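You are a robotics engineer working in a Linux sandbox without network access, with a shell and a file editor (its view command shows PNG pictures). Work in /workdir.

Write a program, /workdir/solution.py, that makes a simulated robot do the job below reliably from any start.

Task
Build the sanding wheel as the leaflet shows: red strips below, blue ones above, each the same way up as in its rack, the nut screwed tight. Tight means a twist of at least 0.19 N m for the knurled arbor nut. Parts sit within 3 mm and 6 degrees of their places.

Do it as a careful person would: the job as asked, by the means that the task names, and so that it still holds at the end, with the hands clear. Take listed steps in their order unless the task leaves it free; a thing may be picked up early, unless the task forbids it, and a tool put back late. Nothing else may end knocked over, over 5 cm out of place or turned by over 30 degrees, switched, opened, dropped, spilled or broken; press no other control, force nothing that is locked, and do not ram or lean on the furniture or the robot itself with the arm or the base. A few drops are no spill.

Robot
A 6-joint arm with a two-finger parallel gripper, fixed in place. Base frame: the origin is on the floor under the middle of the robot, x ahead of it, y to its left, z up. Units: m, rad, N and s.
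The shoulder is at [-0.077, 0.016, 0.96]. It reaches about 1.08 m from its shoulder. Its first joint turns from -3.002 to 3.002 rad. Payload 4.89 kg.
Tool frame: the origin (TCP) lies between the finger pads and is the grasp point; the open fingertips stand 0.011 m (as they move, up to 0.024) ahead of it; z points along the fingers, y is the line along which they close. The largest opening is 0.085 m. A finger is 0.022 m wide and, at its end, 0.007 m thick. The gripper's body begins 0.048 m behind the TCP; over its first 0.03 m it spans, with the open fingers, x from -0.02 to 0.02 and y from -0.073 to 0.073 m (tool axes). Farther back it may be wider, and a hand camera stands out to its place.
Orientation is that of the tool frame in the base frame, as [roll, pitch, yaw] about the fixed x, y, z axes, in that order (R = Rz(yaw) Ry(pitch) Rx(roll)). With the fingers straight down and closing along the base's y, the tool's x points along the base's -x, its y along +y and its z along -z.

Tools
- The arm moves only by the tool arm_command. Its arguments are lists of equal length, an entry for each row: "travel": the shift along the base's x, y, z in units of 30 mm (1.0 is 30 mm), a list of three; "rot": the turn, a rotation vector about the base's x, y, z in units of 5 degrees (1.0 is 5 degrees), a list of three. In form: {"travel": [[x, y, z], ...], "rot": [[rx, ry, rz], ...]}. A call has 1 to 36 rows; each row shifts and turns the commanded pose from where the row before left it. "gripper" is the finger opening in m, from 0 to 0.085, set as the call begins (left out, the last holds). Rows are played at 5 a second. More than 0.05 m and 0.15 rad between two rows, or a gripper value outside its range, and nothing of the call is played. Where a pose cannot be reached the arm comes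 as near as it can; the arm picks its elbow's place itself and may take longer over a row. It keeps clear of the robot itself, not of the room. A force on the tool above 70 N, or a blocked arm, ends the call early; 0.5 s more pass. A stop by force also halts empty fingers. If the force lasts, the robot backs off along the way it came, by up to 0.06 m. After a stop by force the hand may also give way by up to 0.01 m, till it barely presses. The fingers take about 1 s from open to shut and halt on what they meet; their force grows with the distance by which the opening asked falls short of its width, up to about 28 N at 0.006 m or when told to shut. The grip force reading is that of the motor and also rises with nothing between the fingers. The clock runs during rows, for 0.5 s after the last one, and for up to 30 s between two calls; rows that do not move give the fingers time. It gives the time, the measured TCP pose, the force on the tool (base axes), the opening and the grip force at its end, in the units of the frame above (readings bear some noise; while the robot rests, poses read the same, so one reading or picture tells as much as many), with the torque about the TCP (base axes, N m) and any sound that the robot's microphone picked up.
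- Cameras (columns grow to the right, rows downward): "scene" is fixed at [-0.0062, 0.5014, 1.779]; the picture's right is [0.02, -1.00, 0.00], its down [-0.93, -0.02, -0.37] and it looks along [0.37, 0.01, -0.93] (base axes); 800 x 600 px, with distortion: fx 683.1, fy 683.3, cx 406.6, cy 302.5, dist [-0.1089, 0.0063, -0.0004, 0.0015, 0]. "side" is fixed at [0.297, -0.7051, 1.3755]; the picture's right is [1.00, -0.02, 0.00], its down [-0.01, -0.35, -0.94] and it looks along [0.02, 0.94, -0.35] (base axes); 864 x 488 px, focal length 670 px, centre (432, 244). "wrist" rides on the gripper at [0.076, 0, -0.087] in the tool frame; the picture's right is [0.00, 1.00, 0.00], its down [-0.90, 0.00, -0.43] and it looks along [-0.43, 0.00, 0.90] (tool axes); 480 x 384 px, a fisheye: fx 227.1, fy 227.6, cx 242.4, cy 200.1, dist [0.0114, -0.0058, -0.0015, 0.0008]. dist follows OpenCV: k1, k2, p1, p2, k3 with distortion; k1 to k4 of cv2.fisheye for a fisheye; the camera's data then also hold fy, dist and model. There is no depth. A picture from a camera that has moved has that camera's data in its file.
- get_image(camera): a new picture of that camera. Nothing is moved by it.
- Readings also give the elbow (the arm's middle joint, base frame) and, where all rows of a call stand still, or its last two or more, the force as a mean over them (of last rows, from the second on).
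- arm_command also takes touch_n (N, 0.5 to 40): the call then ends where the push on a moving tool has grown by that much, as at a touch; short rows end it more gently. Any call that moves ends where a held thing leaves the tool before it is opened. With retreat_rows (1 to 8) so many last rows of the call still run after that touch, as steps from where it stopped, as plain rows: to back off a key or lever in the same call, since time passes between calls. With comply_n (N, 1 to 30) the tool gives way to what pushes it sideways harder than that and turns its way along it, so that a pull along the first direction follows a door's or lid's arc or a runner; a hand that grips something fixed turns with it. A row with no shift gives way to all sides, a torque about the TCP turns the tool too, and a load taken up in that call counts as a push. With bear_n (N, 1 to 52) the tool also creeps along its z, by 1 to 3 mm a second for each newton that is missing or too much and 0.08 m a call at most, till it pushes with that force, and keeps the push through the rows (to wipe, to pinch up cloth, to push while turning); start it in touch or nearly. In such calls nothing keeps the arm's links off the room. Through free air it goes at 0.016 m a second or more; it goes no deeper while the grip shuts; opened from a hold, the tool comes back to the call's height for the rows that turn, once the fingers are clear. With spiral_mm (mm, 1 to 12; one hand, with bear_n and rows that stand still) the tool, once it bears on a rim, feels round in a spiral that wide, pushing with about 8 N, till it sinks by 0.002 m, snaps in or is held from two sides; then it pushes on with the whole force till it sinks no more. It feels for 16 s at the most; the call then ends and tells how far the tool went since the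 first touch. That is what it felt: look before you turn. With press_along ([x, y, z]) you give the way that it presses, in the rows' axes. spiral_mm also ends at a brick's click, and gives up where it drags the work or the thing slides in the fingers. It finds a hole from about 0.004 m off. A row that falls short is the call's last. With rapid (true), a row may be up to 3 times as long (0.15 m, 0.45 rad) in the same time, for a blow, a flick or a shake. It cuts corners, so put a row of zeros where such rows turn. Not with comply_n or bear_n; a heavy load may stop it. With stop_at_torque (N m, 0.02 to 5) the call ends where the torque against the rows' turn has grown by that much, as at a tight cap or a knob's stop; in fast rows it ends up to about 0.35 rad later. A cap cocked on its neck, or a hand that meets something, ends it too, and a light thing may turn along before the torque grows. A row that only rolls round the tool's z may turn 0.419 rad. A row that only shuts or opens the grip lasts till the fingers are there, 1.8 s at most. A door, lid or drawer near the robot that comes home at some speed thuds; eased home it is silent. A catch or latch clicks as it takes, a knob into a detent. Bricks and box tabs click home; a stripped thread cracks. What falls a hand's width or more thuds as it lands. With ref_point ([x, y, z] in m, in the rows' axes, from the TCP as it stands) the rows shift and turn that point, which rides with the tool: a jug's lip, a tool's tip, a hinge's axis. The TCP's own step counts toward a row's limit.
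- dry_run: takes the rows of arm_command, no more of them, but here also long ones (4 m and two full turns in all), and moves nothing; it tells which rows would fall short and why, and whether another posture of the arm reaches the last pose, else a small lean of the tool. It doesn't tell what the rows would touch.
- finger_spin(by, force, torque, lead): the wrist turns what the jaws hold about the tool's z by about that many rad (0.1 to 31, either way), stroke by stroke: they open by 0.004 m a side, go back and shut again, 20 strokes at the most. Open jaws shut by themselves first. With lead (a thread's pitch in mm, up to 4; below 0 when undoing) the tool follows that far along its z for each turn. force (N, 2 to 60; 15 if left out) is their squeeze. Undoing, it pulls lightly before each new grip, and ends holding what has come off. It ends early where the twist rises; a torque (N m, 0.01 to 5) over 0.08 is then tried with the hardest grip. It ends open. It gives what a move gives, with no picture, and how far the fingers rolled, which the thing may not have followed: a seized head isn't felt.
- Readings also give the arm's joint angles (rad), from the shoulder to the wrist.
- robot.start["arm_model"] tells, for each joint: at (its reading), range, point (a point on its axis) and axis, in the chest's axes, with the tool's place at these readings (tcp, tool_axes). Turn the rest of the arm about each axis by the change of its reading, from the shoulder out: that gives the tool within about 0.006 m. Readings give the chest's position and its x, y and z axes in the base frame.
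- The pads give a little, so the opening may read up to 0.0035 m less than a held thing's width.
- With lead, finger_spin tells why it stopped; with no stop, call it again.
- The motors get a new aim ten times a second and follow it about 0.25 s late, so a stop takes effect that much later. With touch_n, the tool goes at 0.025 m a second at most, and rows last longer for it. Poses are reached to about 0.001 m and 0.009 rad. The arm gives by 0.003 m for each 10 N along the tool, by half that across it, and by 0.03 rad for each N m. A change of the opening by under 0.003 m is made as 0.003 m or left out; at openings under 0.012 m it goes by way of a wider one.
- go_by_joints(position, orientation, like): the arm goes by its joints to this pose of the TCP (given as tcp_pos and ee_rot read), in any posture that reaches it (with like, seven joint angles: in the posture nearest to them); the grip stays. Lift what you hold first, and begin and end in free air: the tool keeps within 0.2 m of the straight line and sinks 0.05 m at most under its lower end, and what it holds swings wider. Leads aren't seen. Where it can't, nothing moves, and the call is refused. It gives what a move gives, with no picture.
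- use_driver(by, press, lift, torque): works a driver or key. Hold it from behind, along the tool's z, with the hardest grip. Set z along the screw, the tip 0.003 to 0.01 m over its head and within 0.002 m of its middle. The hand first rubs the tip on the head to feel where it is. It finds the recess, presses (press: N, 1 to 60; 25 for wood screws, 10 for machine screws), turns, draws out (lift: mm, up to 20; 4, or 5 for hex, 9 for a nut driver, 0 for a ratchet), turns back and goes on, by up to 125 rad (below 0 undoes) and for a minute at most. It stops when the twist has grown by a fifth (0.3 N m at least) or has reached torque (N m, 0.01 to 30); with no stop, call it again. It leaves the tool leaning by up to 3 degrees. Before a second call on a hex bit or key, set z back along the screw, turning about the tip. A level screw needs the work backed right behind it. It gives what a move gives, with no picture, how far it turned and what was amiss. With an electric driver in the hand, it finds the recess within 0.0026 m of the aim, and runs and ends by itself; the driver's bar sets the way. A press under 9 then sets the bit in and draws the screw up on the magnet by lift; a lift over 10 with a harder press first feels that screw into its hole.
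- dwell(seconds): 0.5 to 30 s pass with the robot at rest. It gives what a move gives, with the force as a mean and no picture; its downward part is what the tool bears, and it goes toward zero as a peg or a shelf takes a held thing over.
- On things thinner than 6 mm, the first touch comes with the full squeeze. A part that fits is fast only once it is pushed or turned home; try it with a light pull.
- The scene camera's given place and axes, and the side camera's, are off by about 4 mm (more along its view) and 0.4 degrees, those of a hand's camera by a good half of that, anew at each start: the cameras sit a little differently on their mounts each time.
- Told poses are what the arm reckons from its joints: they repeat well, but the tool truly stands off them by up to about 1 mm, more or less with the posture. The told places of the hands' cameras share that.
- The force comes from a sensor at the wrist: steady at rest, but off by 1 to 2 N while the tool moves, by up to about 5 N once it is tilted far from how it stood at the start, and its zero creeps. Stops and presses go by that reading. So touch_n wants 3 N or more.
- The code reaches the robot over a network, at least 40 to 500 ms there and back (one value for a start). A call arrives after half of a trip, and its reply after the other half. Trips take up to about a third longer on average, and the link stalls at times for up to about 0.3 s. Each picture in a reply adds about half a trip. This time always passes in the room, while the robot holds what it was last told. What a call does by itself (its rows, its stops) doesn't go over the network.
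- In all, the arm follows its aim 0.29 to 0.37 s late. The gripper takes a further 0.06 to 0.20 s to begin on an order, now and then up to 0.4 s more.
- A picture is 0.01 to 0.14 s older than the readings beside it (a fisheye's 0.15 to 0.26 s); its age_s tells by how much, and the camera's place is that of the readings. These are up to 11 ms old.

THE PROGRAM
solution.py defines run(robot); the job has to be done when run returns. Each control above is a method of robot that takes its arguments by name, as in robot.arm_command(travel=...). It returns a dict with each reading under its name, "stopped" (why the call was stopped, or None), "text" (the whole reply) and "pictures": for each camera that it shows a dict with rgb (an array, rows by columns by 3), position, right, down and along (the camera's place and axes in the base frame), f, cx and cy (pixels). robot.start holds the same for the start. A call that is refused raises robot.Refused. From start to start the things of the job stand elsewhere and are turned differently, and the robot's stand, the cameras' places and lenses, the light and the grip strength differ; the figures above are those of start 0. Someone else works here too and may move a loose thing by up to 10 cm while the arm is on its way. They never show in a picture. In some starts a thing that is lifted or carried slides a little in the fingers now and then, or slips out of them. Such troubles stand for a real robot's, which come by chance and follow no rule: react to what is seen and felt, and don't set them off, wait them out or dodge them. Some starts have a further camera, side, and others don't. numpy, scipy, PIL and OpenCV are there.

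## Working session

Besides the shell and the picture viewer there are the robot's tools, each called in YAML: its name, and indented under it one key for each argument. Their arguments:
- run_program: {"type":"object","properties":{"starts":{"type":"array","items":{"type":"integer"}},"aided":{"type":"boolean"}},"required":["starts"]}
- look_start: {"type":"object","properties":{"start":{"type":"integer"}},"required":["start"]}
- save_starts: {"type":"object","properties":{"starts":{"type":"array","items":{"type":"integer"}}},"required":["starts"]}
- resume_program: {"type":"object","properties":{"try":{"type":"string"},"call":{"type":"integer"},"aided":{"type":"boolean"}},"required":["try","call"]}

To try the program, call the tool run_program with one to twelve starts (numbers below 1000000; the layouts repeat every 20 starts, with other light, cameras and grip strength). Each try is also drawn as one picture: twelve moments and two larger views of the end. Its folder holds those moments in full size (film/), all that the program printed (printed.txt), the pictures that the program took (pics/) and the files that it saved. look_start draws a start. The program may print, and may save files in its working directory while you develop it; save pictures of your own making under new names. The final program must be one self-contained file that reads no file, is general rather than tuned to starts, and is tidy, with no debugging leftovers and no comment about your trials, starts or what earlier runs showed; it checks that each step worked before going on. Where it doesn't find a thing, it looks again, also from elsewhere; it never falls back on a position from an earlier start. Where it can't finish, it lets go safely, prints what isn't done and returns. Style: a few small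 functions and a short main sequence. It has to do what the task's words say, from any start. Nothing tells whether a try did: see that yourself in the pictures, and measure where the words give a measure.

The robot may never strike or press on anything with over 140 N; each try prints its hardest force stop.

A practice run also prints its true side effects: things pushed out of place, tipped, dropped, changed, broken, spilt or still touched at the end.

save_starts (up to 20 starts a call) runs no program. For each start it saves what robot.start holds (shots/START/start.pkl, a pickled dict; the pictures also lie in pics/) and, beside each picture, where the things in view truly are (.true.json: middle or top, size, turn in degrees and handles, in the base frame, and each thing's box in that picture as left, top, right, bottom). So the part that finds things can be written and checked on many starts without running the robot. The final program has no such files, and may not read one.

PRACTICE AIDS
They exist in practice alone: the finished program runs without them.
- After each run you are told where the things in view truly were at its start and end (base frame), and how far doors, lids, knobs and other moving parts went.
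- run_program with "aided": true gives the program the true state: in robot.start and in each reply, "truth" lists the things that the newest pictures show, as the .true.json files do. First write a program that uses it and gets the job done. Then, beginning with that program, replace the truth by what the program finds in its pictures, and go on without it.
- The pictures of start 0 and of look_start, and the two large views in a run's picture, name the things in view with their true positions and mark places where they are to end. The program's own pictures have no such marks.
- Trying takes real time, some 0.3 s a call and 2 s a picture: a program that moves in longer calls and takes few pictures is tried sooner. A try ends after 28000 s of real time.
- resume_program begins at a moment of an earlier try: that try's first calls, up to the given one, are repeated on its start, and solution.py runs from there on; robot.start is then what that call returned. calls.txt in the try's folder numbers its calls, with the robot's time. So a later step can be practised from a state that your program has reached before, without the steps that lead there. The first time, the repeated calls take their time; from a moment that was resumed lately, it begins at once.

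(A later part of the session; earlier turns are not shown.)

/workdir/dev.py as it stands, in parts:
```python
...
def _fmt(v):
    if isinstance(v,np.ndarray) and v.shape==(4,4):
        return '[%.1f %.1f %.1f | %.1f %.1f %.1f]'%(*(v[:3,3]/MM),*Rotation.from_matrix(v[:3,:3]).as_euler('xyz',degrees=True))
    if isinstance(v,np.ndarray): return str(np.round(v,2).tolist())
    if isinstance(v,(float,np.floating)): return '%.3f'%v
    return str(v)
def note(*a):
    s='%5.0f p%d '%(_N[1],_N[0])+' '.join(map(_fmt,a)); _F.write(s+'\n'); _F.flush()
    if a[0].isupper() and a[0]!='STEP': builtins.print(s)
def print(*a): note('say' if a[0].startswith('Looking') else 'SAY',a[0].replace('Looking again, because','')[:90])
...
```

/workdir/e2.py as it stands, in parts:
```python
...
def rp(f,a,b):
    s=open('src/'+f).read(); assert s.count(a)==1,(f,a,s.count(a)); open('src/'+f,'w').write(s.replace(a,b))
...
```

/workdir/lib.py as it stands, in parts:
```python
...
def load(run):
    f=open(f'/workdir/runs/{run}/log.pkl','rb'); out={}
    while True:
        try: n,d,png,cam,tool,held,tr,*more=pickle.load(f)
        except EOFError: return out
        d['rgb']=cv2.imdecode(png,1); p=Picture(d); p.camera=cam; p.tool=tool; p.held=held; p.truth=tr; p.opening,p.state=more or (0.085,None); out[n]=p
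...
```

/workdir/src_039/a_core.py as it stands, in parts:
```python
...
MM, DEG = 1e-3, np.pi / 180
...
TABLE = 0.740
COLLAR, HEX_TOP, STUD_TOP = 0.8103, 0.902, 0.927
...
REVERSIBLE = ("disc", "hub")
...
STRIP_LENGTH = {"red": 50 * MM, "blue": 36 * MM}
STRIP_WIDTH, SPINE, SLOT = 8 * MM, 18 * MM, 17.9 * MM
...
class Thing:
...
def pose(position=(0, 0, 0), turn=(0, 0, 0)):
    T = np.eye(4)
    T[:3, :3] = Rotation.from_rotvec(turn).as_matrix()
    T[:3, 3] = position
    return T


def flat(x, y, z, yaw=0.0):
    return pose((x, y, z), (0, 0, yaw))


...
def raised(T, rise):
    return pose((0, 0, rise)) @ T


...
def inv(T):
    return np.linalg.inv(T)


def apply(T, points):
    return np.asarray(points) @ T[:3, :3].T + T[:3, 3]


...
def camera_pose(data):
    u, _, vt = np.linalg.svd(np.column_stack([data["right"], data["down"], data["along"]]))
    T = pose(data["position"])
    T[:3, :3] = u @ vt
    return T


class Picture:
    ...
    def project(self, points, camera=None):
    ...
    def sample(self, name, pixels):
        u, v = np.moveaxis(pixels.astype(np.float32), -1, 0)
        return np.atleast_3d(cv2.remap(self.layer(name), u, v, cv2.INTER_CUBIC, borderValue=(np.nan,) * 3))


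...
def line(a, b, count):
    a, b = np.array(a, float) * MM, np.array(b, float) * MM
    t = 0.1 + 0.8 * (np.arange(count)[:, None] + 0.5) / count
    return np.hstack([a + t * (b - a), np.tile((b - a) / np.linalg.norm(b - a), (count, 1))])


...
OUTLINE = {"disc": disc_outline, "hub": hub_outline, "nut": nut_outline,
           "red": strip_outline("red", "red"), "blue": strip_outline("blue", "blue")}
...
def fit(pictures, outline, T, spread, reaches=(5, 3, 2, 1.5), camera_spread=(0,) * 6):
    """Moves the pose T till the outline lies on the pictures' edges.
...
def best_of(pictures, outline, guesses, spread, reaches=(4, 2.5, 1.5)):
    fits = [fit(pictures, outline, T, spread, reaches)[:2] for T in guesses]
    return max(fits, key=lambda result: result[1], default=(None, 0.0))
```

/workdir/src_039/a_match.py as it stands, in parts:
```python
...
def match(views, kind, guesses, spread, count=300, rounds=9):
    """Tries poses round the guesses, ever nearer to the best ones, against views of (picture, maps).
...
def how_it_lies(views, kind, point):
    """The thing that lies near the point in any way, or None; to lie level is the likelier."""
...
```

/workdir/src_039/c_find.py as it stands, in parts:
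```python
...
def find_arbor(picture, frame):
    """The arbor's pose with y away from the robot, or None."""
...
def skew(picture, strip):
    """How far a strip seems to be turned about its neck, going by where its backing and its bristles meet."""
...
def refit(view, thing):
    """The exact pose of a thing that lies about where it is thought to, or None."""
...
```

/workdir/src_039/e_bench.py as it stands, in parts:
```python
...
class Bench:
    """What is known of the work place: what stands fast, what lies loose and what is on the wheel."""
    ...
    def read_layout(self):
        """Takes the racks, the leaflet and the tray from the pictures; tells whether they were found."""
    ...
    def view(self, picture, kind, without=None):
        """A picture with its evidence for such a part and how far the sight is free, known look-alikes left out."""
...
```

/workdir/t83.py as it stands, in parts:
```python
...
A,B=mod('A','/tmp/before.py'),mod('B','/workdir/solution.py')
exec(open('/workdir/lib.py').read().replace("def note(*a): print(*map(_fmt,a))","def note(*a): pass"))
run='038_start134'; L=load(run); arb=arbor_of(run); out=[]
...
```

View /workdir/runs/039_start208/film.png

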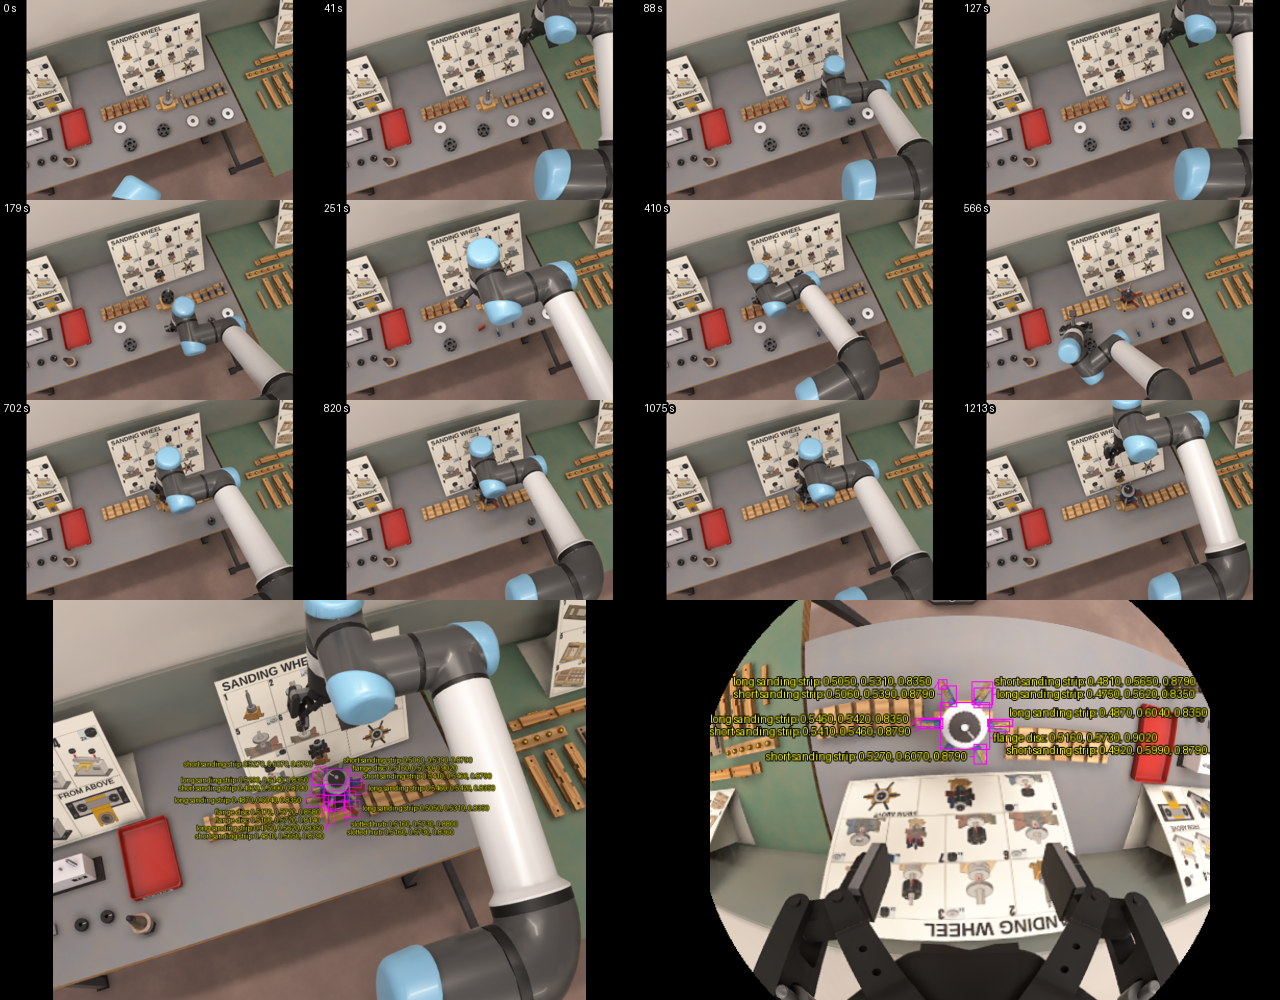

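```bash
cd /workdir && cat > mont.py <<'E'
# mont.py PREFIX : for each try, the top views of the red and blue strips and the last view of the nut
import sys,glob,json,re
exec(open('/workdir/lib.py').read())
tiles=[]
for d in sorted(glob.glob('runs/'+sys.argv[1]+'_*')):
    if len(sys.argv)>2 and d.split('start')[1] not in sys.argv[2:]: continue
    fs=sorted(glob.glob(d+'/pics/*_wrist.json'),key=lambda f:int(f.split('/')[-1].split('_')[0])); P=[]
    for f in fs:
        j=json.load(open(f)); j['rgb']=cv2.imread(f[:-4]+'png')[...,::-1]; P.append(Picture(j))
    eyes=np.array([p.camera[:3,3] for p in P]); al=np.array([p.camera[:3,2] for p in P])
    arb=find_arbor(P[2],flat(*(eyes[2]+al[2]*(TABLE-eyes[2][2])/al[2][2]),np.arctan2(eyes[2][1],eyes[2][0])-np.pi/2))
    if arb is None: arb=find_arbor(P[1],flat(*(eyes[1]+al[1]*(TABLE-eyes[1][2])/al[1][2]),np.arctan2(eyes[1][1],eyes[1][0])-np.pi/2))
    near=[k for k in range(10,len(P)) if np.hypot(*(eyes[k][:2]-arb[:2,3]))<0.02 and al[k][2]<-0.95]
    twice=[k for k in near if k-1 in near and np.linalg.norm(eyes[k]-eyes[k-1])<0.002]
    red=[k for k in twice if eyes[k][2]<1.0][-1]; blue=[k for k in twice if eyes[k][2]>=1.0][-1]
    for k,z,name in ((red,0.8528,'red'),(blue,0.8968,'blue'),(len(P)-4,0.906,'nut')):
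        g=np.linspace(-0.074,0.074,300); x,y=np.meshgrid(g,-g); pts=apply(arb,np.stack([x,y,0*x+z-TABLE],-1))
        im=np.clip(np.nan_to_num(P[k].sample('rgb',P[k].project(pts))),0,255).astype(np.uint8)
        cv2.putText(im,d.split('start')[1]+' '+name,(3,14),0,.5,(0,255,0),1); tiles.append(im)
while len(tiles)%6: tiles.append(0*tiles[0])
cv2.imwrite('v/a.png',np.vstack([np.hstack(tiles[i:i+6]) for i in range(0,len(tiles),6)])[...,::-1])
E
python3 mont.py 039
```

```text
Traceback (most recent call last):
  File "/workdir/mont.py", line 15, in <module>
    red=[k for k in twice if eyes[k][2]<1.0][-1]; blue=[k for k in twice if eyes[k][2]>=1.0][-1]
        ~~~~~~~~~~~~~~~~~~~~~~~~~~~~~~~~~~~~^^^^
IndexError: list index out of range
```

View /workdir/v/a.png

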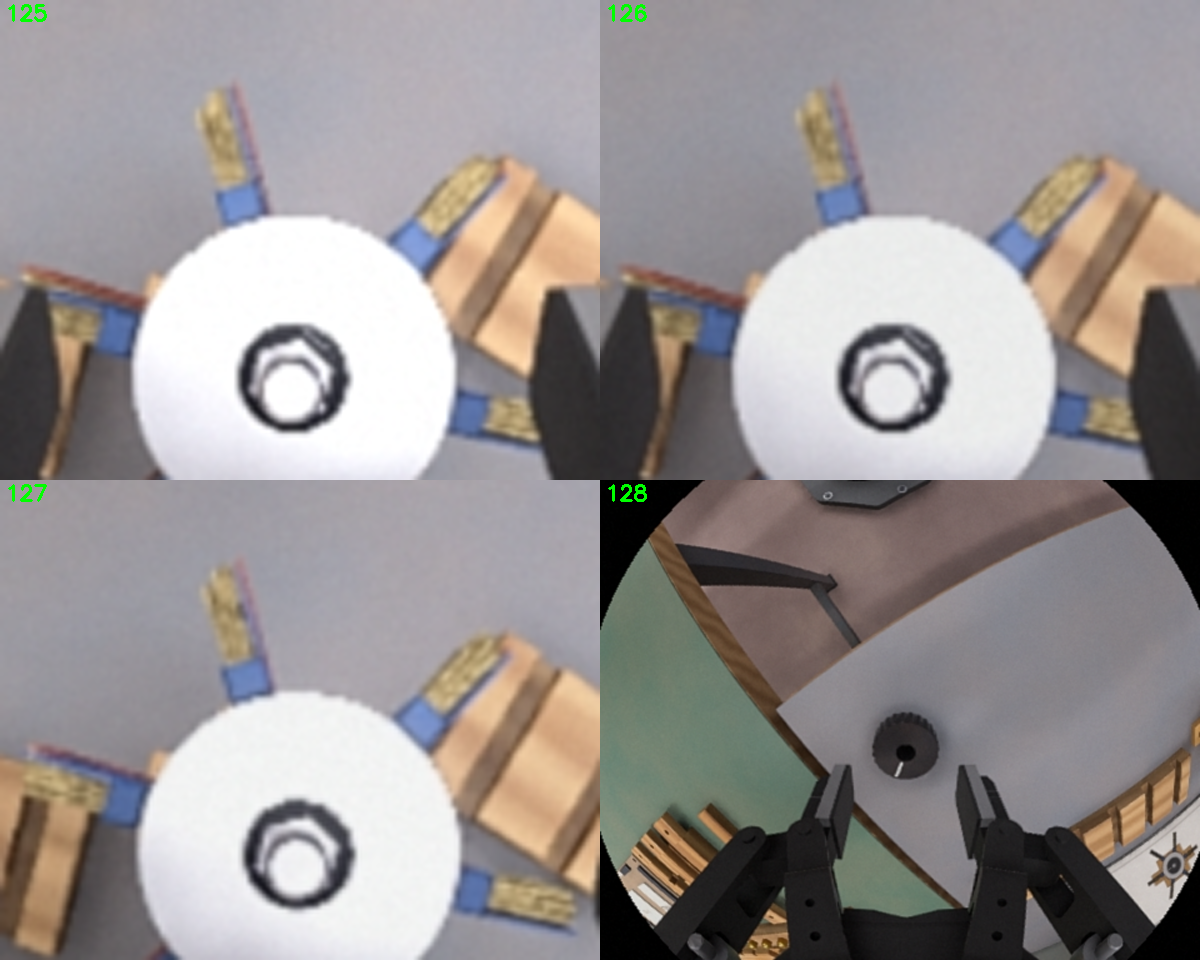

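```bash
cd /workdir && python3 - <<'E'
s=open('mont.py').read()
s=s.replace("""    red=[k for k in twice if eyes[k][2]<1.0][-1]; blue=[k for k in twice if eyes[k][2]>=1.0][-1]
""","""    zs=eyes[twice,2]; mid=(zs.min()+zs.max())/2
    red=[k for k in near if abs(eyes[k][2]-zs.min())<0.003 and k>=twice[0] and k<twice[0]+3][-1]; blue=[k for k in near if abs(eyes[k][2]-zs.max())<0.003 and k>=twice[-1] and k<twice[-1]+3][-1]
    print(d,twice,zs.round(3),red,blue)
""")
open('mont.py','w').write(s)
E
python3 mont.py 039
```

```text
runs/039_start200 [57, 99] [1.021 1.066] 57 99
runs/039_start201 [56, 99] [1.021 1.064] 56 99
runs/039_start202 [73, 115] [1.021 1.064] 73 115
runs/039_start203 [58, 98] [1.02  1.065] 58 98
runs/039_start204 [55, 114] [1.019 1.065] 55 114
runs/039_start205 [54, 95, 96] [1.022 1.066 1.067] 54 96
runs/039_start206 [60, 137] [1.023 1.067] 60 137
runs/039_start207 [61, 103] [1.024 1.065] 61 103
runs/039_start208 [81, 136] [1.022 1.07 ] 81 136
runs/039_start209 [70, 135] [1.024 1.064] 70 135
```

View /workdir/v/a.png

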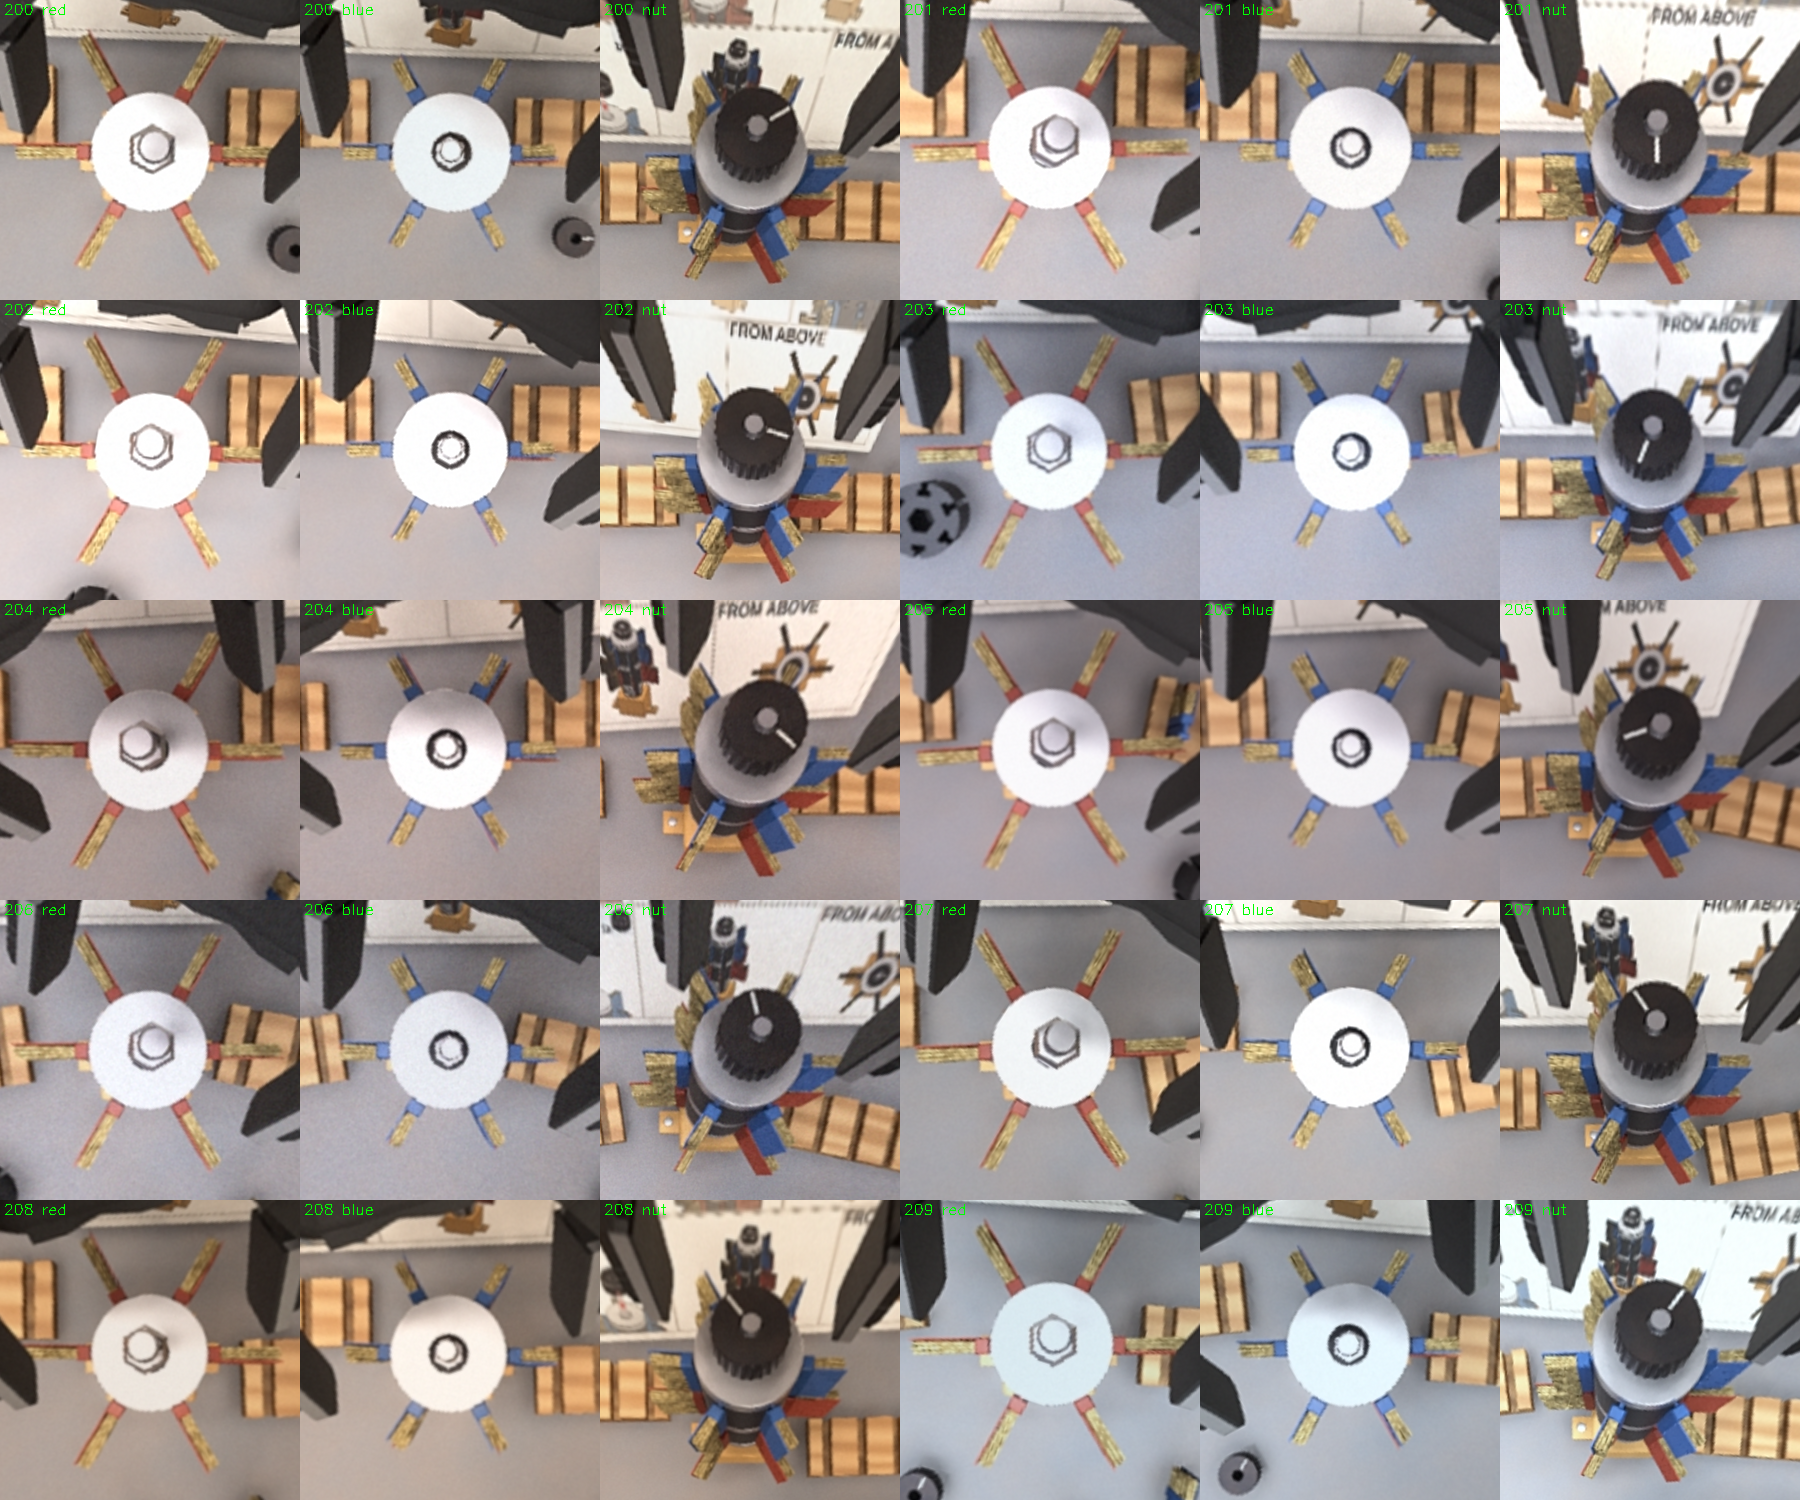

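```bash
cd /workdir && cat > chk.py <<'E'
# chk.py PREFIX : replays the camera calibration of an unaided try, then measures strips and nut in its pictures
import sys,glob,json
exec(open('/workdir/lib.py').read())
def pics(d):
    fs=sorted(glob.glob(d+'/pics/*_wrist.json'),key=lambda f:int(f.split('/')[-1].split('_')[0])); P=[]
    for f in fs:
        j=json.load(open(f)); j['rgb']=cv2.imread(f[:-4]+'png')[...,::-1]; j['file']=f; P.append(Picture(j))
    e,a=P[2].camera[:3,3],P[2].camera[:3,2]
    arb=find_arbor(P[2],flat(*(e+a*(TABLE-e[2])/a[2]),np.arctan2(e[1],e[0])-np.pi/2))
    arb,seen,C=fit(P[2:8],arbor_outline,arb,(5,5,0,0,0,3),(8,5,3,2,1.5,1.5),(2,2,4,.3,.3,.3))
    return [Picture(p.data,C) for p in P],arb
def side(p,s,sign):
    yaws=np.arange(-8,8.1,0.5)*DEG
    ls=[line((15,sign*y,0),(STRIP_LENGTH[s.kind]/MM-5,sign*y,0),12)[:,:3] for y in (-3.6,-1.2)]
    a,b=(p.sample(s.kind,p.project([apply(s.pose@flat(0.005,0,0,y),q) for y in yaws])) for q in ls)
    y1,y2=(p.sample('yellow',p.project([apply(s.pose@flat(0.005,0,0,y),q) for y in yaws])) for q in ls)
    v=np.nan_to_num(a-b).mean((1,2)); k=np.argmax(v); return np.nanmean(a[k])
if __name__=='__main__':
  for d in sorted(glob.glob('runs/'+sys.argv[1]+'_*')):
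    P,arb=pics(d); eyes=np.array([p.camera[:3,3] for p in P]); al=np.array([p.camera[:3,2] for p in P])
    near=[k for k in range(10,len(P)) if np.hypot(*(eyes[k][:2]-arb[:2,3]))<0.02 and al[k][2]<-0.95]
    tw=[k for k in near if k-1 in near and np.linalg.norm(eyes[k]-eyes[k-1])<0.003]; zs=eyes[tw,2]; s=d[5:]
    for kind,z,k in (('red',0.8528,[k for k in tw if eyes[k][2]<1.04][-1]),('blue',0.8968,[k for k in tw if eyes[k][2]>1.04][-1])):
        S=[Thing(kind,arb@flat(0,0,z-TABLE,j*np.pi/3)@flat(SLOT,0,0)) for j in range(6)]
        a=np.array([skew(P[k],t) for t in S])/DEG; a-=np.median(a)/2
        s+=' | '+kind+' '+' '.join('%4.1f'%v for v in a)+' up:'+''.join('y' if side(P[k],t,1)>side(P[k],t,-1) else 'N' for t in S)
    place=arb@flat(0,0,COLLAR-TABLE+3*0.008+2*0.036+0.0185)
    T,seen=best_of([P[-4]],nut_outline,[raised(place,z*MM) for z in (0,4,8)],(1,1,4,0,0,0))
    print(s,'| nut',np.round((inv(place)@T)[:3,3]*1e3,1))
E
python3 chk.py 039
```

```text
039_start200 | red -0.5 -0.5  0.0  0.0 -0.5 -1.5 up:yyyyyy | blue  1.4  0.4 -0.1  0.4 -1.1 -3.6 up:yyyyyy | nut [ 0.  -0.4  0.3]
039_start201 | red  0.5  0.0 -2.5  2.5  1.5  0.5 up:yyyyyy | blue -2.9 -2.4  0.6  0.1  0.1 -1.4 up:yyyyyy | nut [ 0.2 -0.3 -0.1]
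039_start202 | red -0.4 -0.9 -1.4 -1.4 -1.4  0.1 up:yyyyyy | blue  1.9  1.4 -0.6 -0.1 -0.1  0.4 up:yyyyyy | nut [0.3 0.  0.2]
039_start203 | red  0.9  1.4  2.4  0.4  1.9  2.4 up:yyyyyy | blue  3.2  3.8  1.2 -0.8  0.2  1.2 up:yyyyyy | nut [ 0.1  0.  -0.7]
039_start204 | red  0.9  0.4  0.9 -1.1 -1.6 -1.1 up:yyyyyy | blue  2.0  3.5  2.5 -1.0 -1.5  1.0 up:yyyyyy | nut [-0.1  0.1  0.4]
039_start205 | red  1.5  2.5  3.0  3.5  3.0  3.0 up:yyyyyy | blue -0.8 -2.2 -3.2  0.2 -0.8  0.8 up:yyyyyy | nut [-0.3 -0.5  0.5]
039_start206 | red  0.4  0.4  1.4 -0.6 -0.1 -0.1 up:yyyyyy | blue -1.2  0.2 -1.2 -1.2 -1.2 -2.2 up:yyyyyy | nut [-0.1 -0.   0.2]
039_start207 | red  1.8  1.2  1.2  0.8  1.2  1.8 up:yyyyyy | blue -0.5 -2.0 -2.0 -1.5  0.5  0.5 up:yyyyyy | nut [ 0.3 -0.3  0.1]
039_start208 | red  0.6 -0.4 -0.9 -0.9 -0.9  0.1 up:yyyyyy | blue -0.6 -2.6 -2.1 -1.6 -2.1 -0.6 up:yyyNyy | nut [ 0.   0.6 -0.3]
039_start209 | red  0.5  2.5  1.5  0.5  0.5  0.0 up:yyyyyy | blue  2.0 -1.5  1.0  2.0  1.0  2.0 up:yyyyyy | nut [ 0.2 -0.5  0.6]
```

View /workdir/runs/039_start206/film.png

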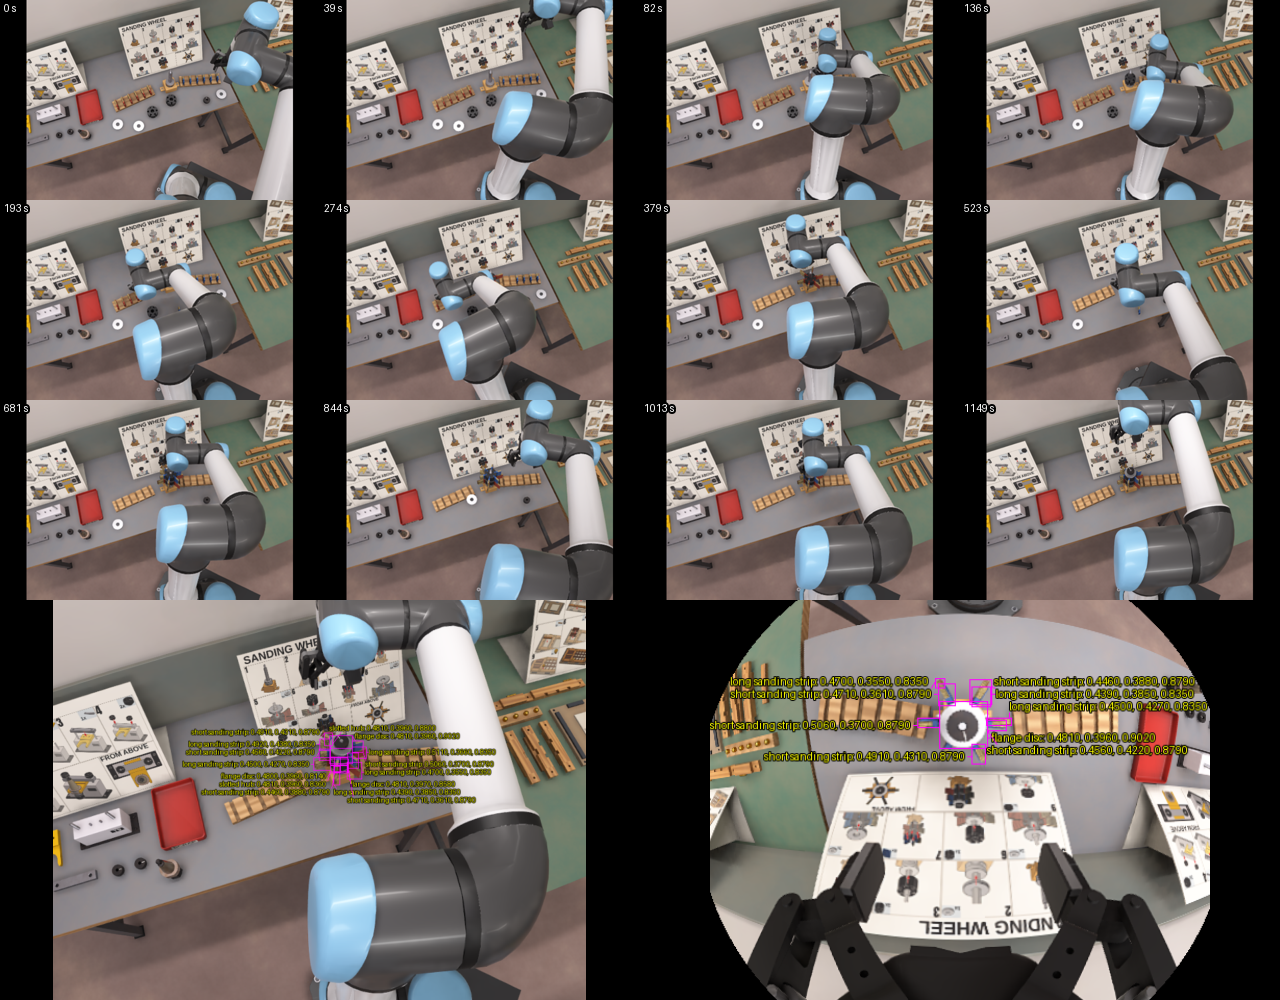

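```bash
cd /workdir && cat > t84.py <<'E'
import sys; sys.argv=sys.argv[:1]
exec(open('chk.py').read().replace("__name__=='__main__'","False"))
P,arb=pics('runs/039_start208'); tiles=[]
for k,z in ((135,0.8968),(136,0.8968),(len(P)-4,0.8968)):
    g=np.linspace(-0.07,0.07,600); x,y=np.meshgrid(g,-g); pts=apply(arb,np.stack([x,y,0*x+z-TABLE],-1))
    tiles.append(np.clip(np.nan_to_num(P[k].sample('rgb',P[k].project(pts)))*1.2,0,255).astype(np.uint8))
cv2.imwrite('v/a.png',np.hstack(tiles)[...,::-1])
P,arb=pics('runs/039_start206'); T=[]
for k,p in enumerate(P):
    if 100<=k<=138: print(k,p.data['file'][-14:-11],np.round(apply(inv(arb),p.camera[:3,3])*1e3),end='; ')
E
python3 t84.py
```

```text
100 565 [-329. -119.  140.]; 101 574 [  1. -27. 448.]; 102 578 [-201.  -27.  447.]; 103 583 [200. -27. 447.]; 104 588 [-124.    1.  165.]; 105 593 [ -1. -27. 448.]; 106 597 [-199.  -27.  448.]; 107 601 [199. -27. 447.]; 108 605 [270.  43. 448.]; 109 610 [ 81.  64. 447.]; 110 614 [-100.   63.  447.]; 111 618 [-300.   43.  448.]; 112 622 [-201. -137.  388.]; 113 626 [ 120. -137.  388.]; 114 630 [-211.  -70.  182.]; 115 634 [-116. -152.  222.]; 116 638 [-21. -70. 302.]; 117 642 [-117.  -21.  223.]; 118 648 [-135. -145.  134.]; 119 653 [  0. -27. 446.]; 120 657 [-200.  -26.  448.]; 121 661 [200. -27. 447.]; 122 665 [269.  42. 447.]; 123 669 [ 80.  63. 448.]; 124 673 [-101.   64.  448.]; 125 677 [-300.   42.  447.]; 126 681 [-199. -136.  388.]; 127 686 [ 120. -137.  388.]; 128 690 [-217.  -70.  183.]; 129 694 [-122. -151.  183.]; 130 698 [-27. -70. 302.]; 131 702 [-122.  -21.  183.]; 132 707 [ -71. -118.  155.]; 133 723 [-119. -117.  179.]; 134 727 [-118. -118.  139.]; 135 732 [ -4.  -6. 339.]; 136 737 [ -5.  -6. 328.]; 137 739 [ -5.  -6. 328.]; 138 744 [ 116. -201.  154.]; 
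```

View /workdir/v/a.png

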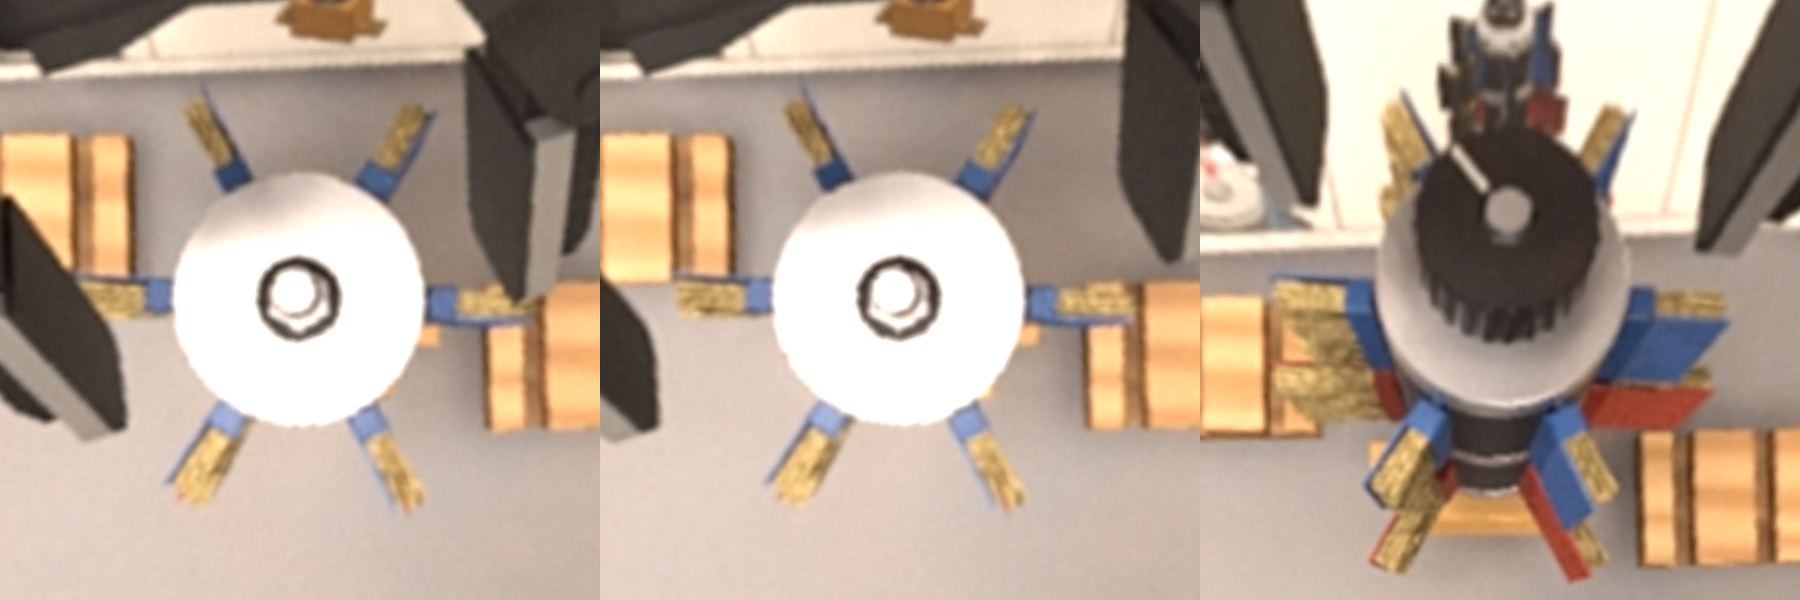

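```bash
cd /workdir && cat > t85.py <<'E'
import sys; ks=[int(a) for a in sys.argv[2:]]; d=sys.argv[1]
exec(open('chk.py').read().replace("__name__=='__main__'","False"))
P,arb=pics('runs/'+d); T=[]
for k in ks:
    im=cv2.resize(P[k].data['rgb'],(600,480)); cv2.putText(im,str(k),(5,20),0,.7,(0,255,0),2); T.append(im)
while len(T)%3: T.append(0*T[0])
cv2.imwrite('v/a.png',np.vstack([np.hstack(T[i:i+3]) for i in range(0,len(T),3)])[...,::-1])
for k,p in enumerate(P[:22]): print(k,p.data['file'][-14:-11],np.round(apply(inv(arb),p.camera[:3,3])*1e3),end='; ')
E
python3 t85.py 039_start206 11 12 104 114 118 132
```

```text
0 000 [  90. -243.  486.]; 1 002 [  8. -21. 447.]; 2 005 [  1. -77. 378.]; 3 007 [ 69.  35. 293.]; 4 010 [ 67. -41. 291.]; 5 012 [  1. -77. 293.]; 6 015 [-65. -38. 293.]; 7 017 [-63.  38. 293.]; 8 025 [ -0. -28. 448.]; 9 029 [-200.  -26.  447.]; 10 034 [201. -28. 447.]; 11 040 [-219. -169.  179.]; 12 045 [-218. -169.  139.]; 13 051 [ -2.  -9. 338.]; 14 057 [ -2.  -9. 239.]; 15 063 [ 71. -40. 189.]; 16 082 [-23. -78. 198.]; 17 087 [-24. -79. 158.]; 18 093 [  0.  -6. 357.]; 19 099 [  1.  -6. 266.]; 20 105 [103. -71. 175.]; 21 122 [-103.  -72.  175.]; 
```

View /workdir/v/a.png

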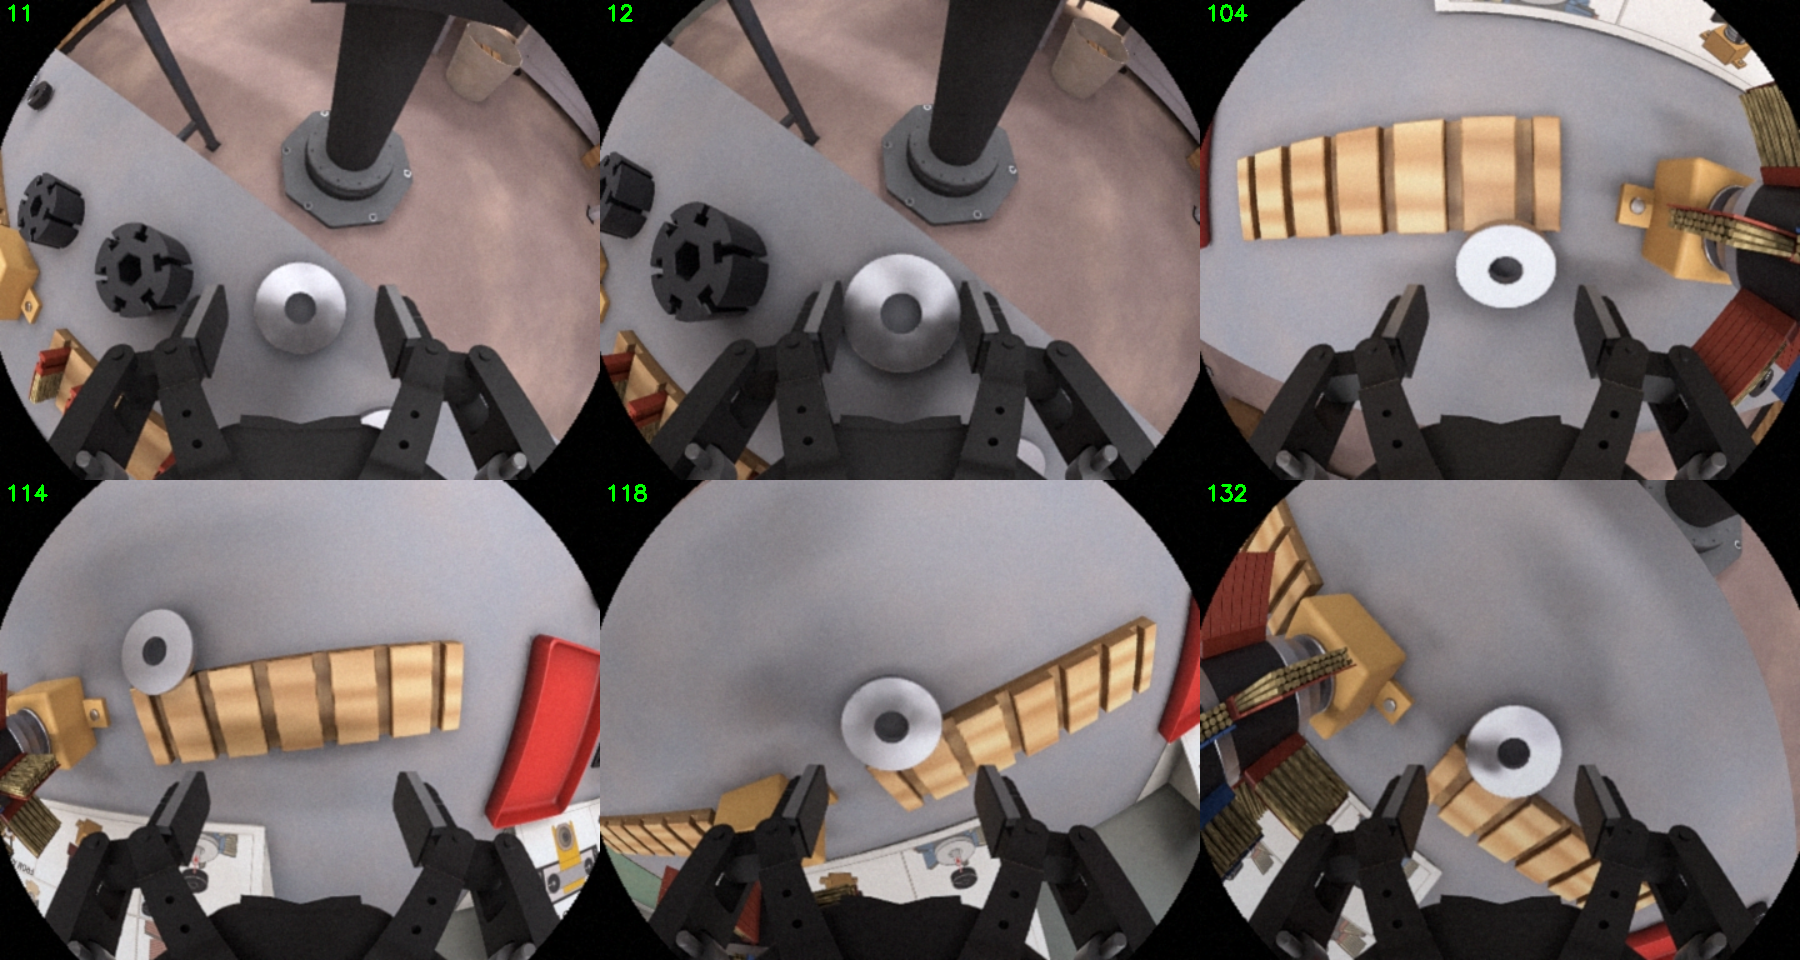

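```bash
cd /workdir && cat > t86.py <<'E'
exec(open('chk.py').read().replace("__name__=='__main__'","False"))
P,arb=pics('runs/039_start206')
for k,p in enumerate(P):
    if 50<=k<=64 or 92<=k<=101: print(k,p.data['file'][-14:-11],np.round(apply(inv(arb),p.camera[:3,3])*1e3),end='; ')
print()
mount=pose((0.076,0,-0.087)); mount[:3,:3]=np.column_stack([(0,1,0),(-0.903,0,-0.43),(-0.43,0,0.903)])
for p in P: p.tool=camera_pose(p.data)@inv(mount); p.opening=0.085
b=Bench(arb); b.pictures=P[8:11]; b.read_layout(); b.built=16; b.loose=[]
pt=apply(arb,(-0.117,-0.05,0.015))
for ks,k in (((114,115,116,117),118),((128,129,130,131),132)):
    t=how_it_lies([b.view(P[j],'disc') for j in ks],'disc',pt); print(_fmt(inv(arb)@t.pose))
    for j in (k,104):
        P[j].opening=0.069; v=b.view(P[j],'disc'); refit(v,t)
        T=match([v],'disc',[t.pose],(2,2,0,0,0,2))[0]
        T,seen=best_of(v[:1],disc_outline,[t.pose,T],(3,3,1,1,1,3)); note('outline',j,seen,inv(t.pose)@T)
E
python3 t86.py
```

```text
50 304 [ 16. -31. 208.]; 51 309 [ -6.   7. 245.]; 52 314 [ 252. -136.  179.]; 53 321 [ -1. -27. 447.]; 54 326 [-200.  -27.  448.]; 55 330 [201. -27. 447.]; 56 335 [ 260. -164.  179.]; 57 339 [ 260. -163.  140.]; 58 345 [ -5.  -4. 339.]; 59 350 [ -4.  -6. 284.]; 60 352 [ -4.  -6. 284.]; 61 357 [-134. -123.  197.]; 62 362 [-134. -122.  158.]; 63 367 [ -0.  -7. 357.]; 64 372 [  0.  -8. 310.]; 92 527 [ -5.   8. 289.]; 93 532 [ 251. -106.  175.]; 94 536 [ 252. -105.  135.]; 95 544 [ 26. -30. 295.]; 96 549 [-16. -31. 251.]; 97 552 [-15. -31. 251.]; 98 556 [  7.   7. 291.]; 99 561 [-332. -119.  179.]; 100 565 [-329. -119.  140.]; 101 574 [  1. -27. 448.]; 
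fits [367.9 444.6 759.3 | 19.0 -21.2 74.0] [34, 51, 55, 33, 51, 55]
disc share 0.356
lies disc 0.934 [365.7 445.4 755.8 | -5.7 -17.9 74.4]
[-116.5 -46.1 15.8 | -5.7 -17.9 119.5]
refit disc -0.217 [6.6 0.1 -2.1 | 0.5 -0.2 1.5]
outline 118 0.986 [0.3 -0.7 -0.6 | -0.4 0.7 -0.0]
refit disc 0.885 [-1.5 -0.4 0.5 | 2.1 -0.8 6.7]
outline 104 1.000 [-0.4 0.2 -0.1 | -0.6 0.8 -0.0]
fits [366.6 447.9 750.3 | -157.9 6.9 -0.4] [45, 67, 72, 45, 68, 73]
disc share 0.379
lies disc 0.862 [365.6 445.4 755.7 | -16.6 9.1 173.9]
[-116.5 -46.2 15.7 | -16.6 9.1 -141.0]
refit disc 0.459 [-0.3 -0.4 0.2 | -0.4 -0.7 2.5]
outline 132 0.987 [-0.2 -0.5 -0.6 | 0.6 0.0 0.0]
refit disc 0.882 [0.8 1.5 0.9 | -0.7 -1.2 4.0]
outline 104 1.000 [0.2 0.3 -0.0 | 0.9 0.3 0.0]
```

```bash
cd /workdir && python3 t85.py 039_start206 10 52 55 >/dev/null; awk '$1>=283 && $1<=300' runs/039_start206/calls.txt | tr '\n' ';' | cut -c1-900
```

```text
283 396.5 s get_image;284 396.6 s dry_run;285 397.4 s arm_command;286 399.9 s arm_command;287 399.9 s get_image;288 400.1 s dry_run;289 400.9 s arm_command;290 404.6 s arm_command;291 404.6 s get_image;292 407.3 s dry_run;293 407.4 s dry_run;294 408.3 s arm_command;295 412.9 s arm_command;296 413.0 s get_image;297 414.4 s arm_command;298 417.2 s arm_command;299 419.1 s arm_command;300 419.1 s get_image;
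```

View /workdir/v/a.png

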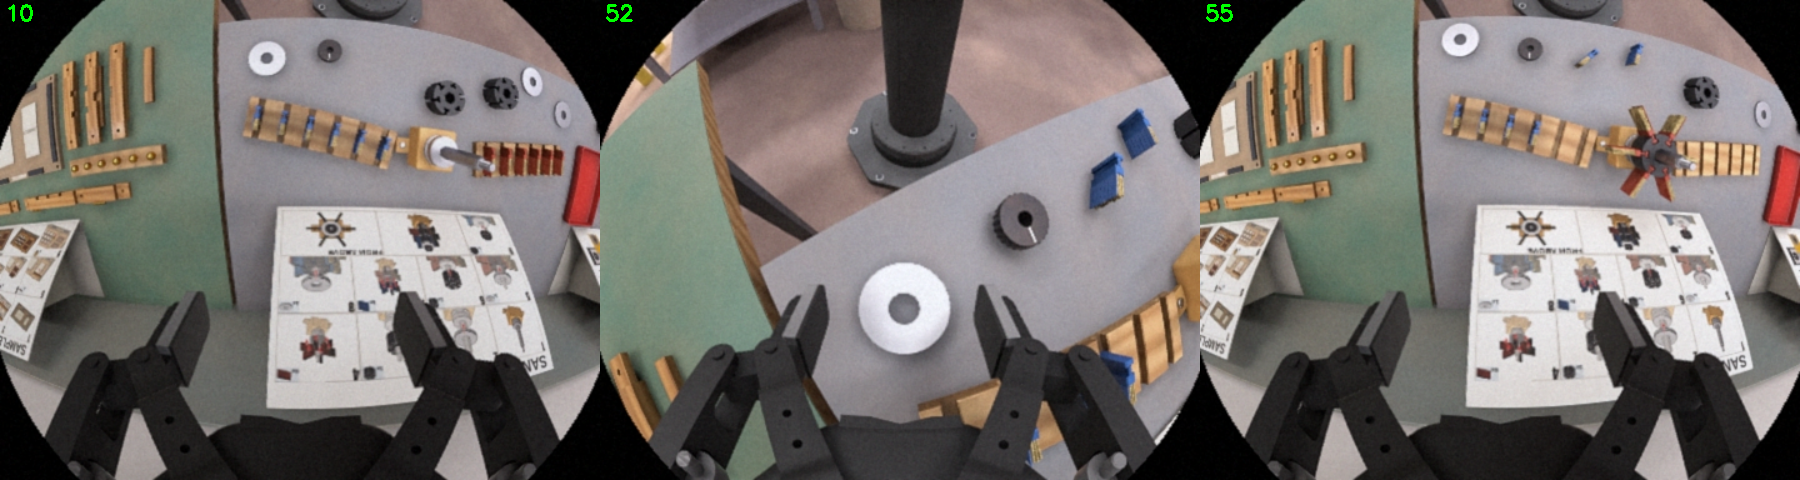

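```bash
cd /workdir && python3 - <<'E'
exec(open('/workdir/e2.py').read())
rp('c_find.py','''        if kind == "hub":
            T = best_of(view[:1], hub_outline, [thing.pose, T], (3, 3, 1, 1, 1, 3))[0]
''','''        if kind in REVERSIBLE:
            T, outlined = best_of(view[:1], OUTLINE[kind], [thing.pose, T], (3, 3, 1, 1, 1, 3))
            seen = max(seen, outlined)
''')
E
python3 t86.py | grep -E "refit"; ./build.sh
```

```text
refit disc 0.986 [0.3 -0.7 -0.6 | -0.4 0.7 -0.0]
refit disc 1.000 [-0.4 0.2 -0.1 | -0.6 0.8 -0.0]
refit disc 0.987 [-0.2 -0.5 -0.6 | 0.6 0.0 0.0]
refit disc 1.000 [0.2 0.3 -0.0 | 0.9 0.3 0.0]
1542 solution.py
```

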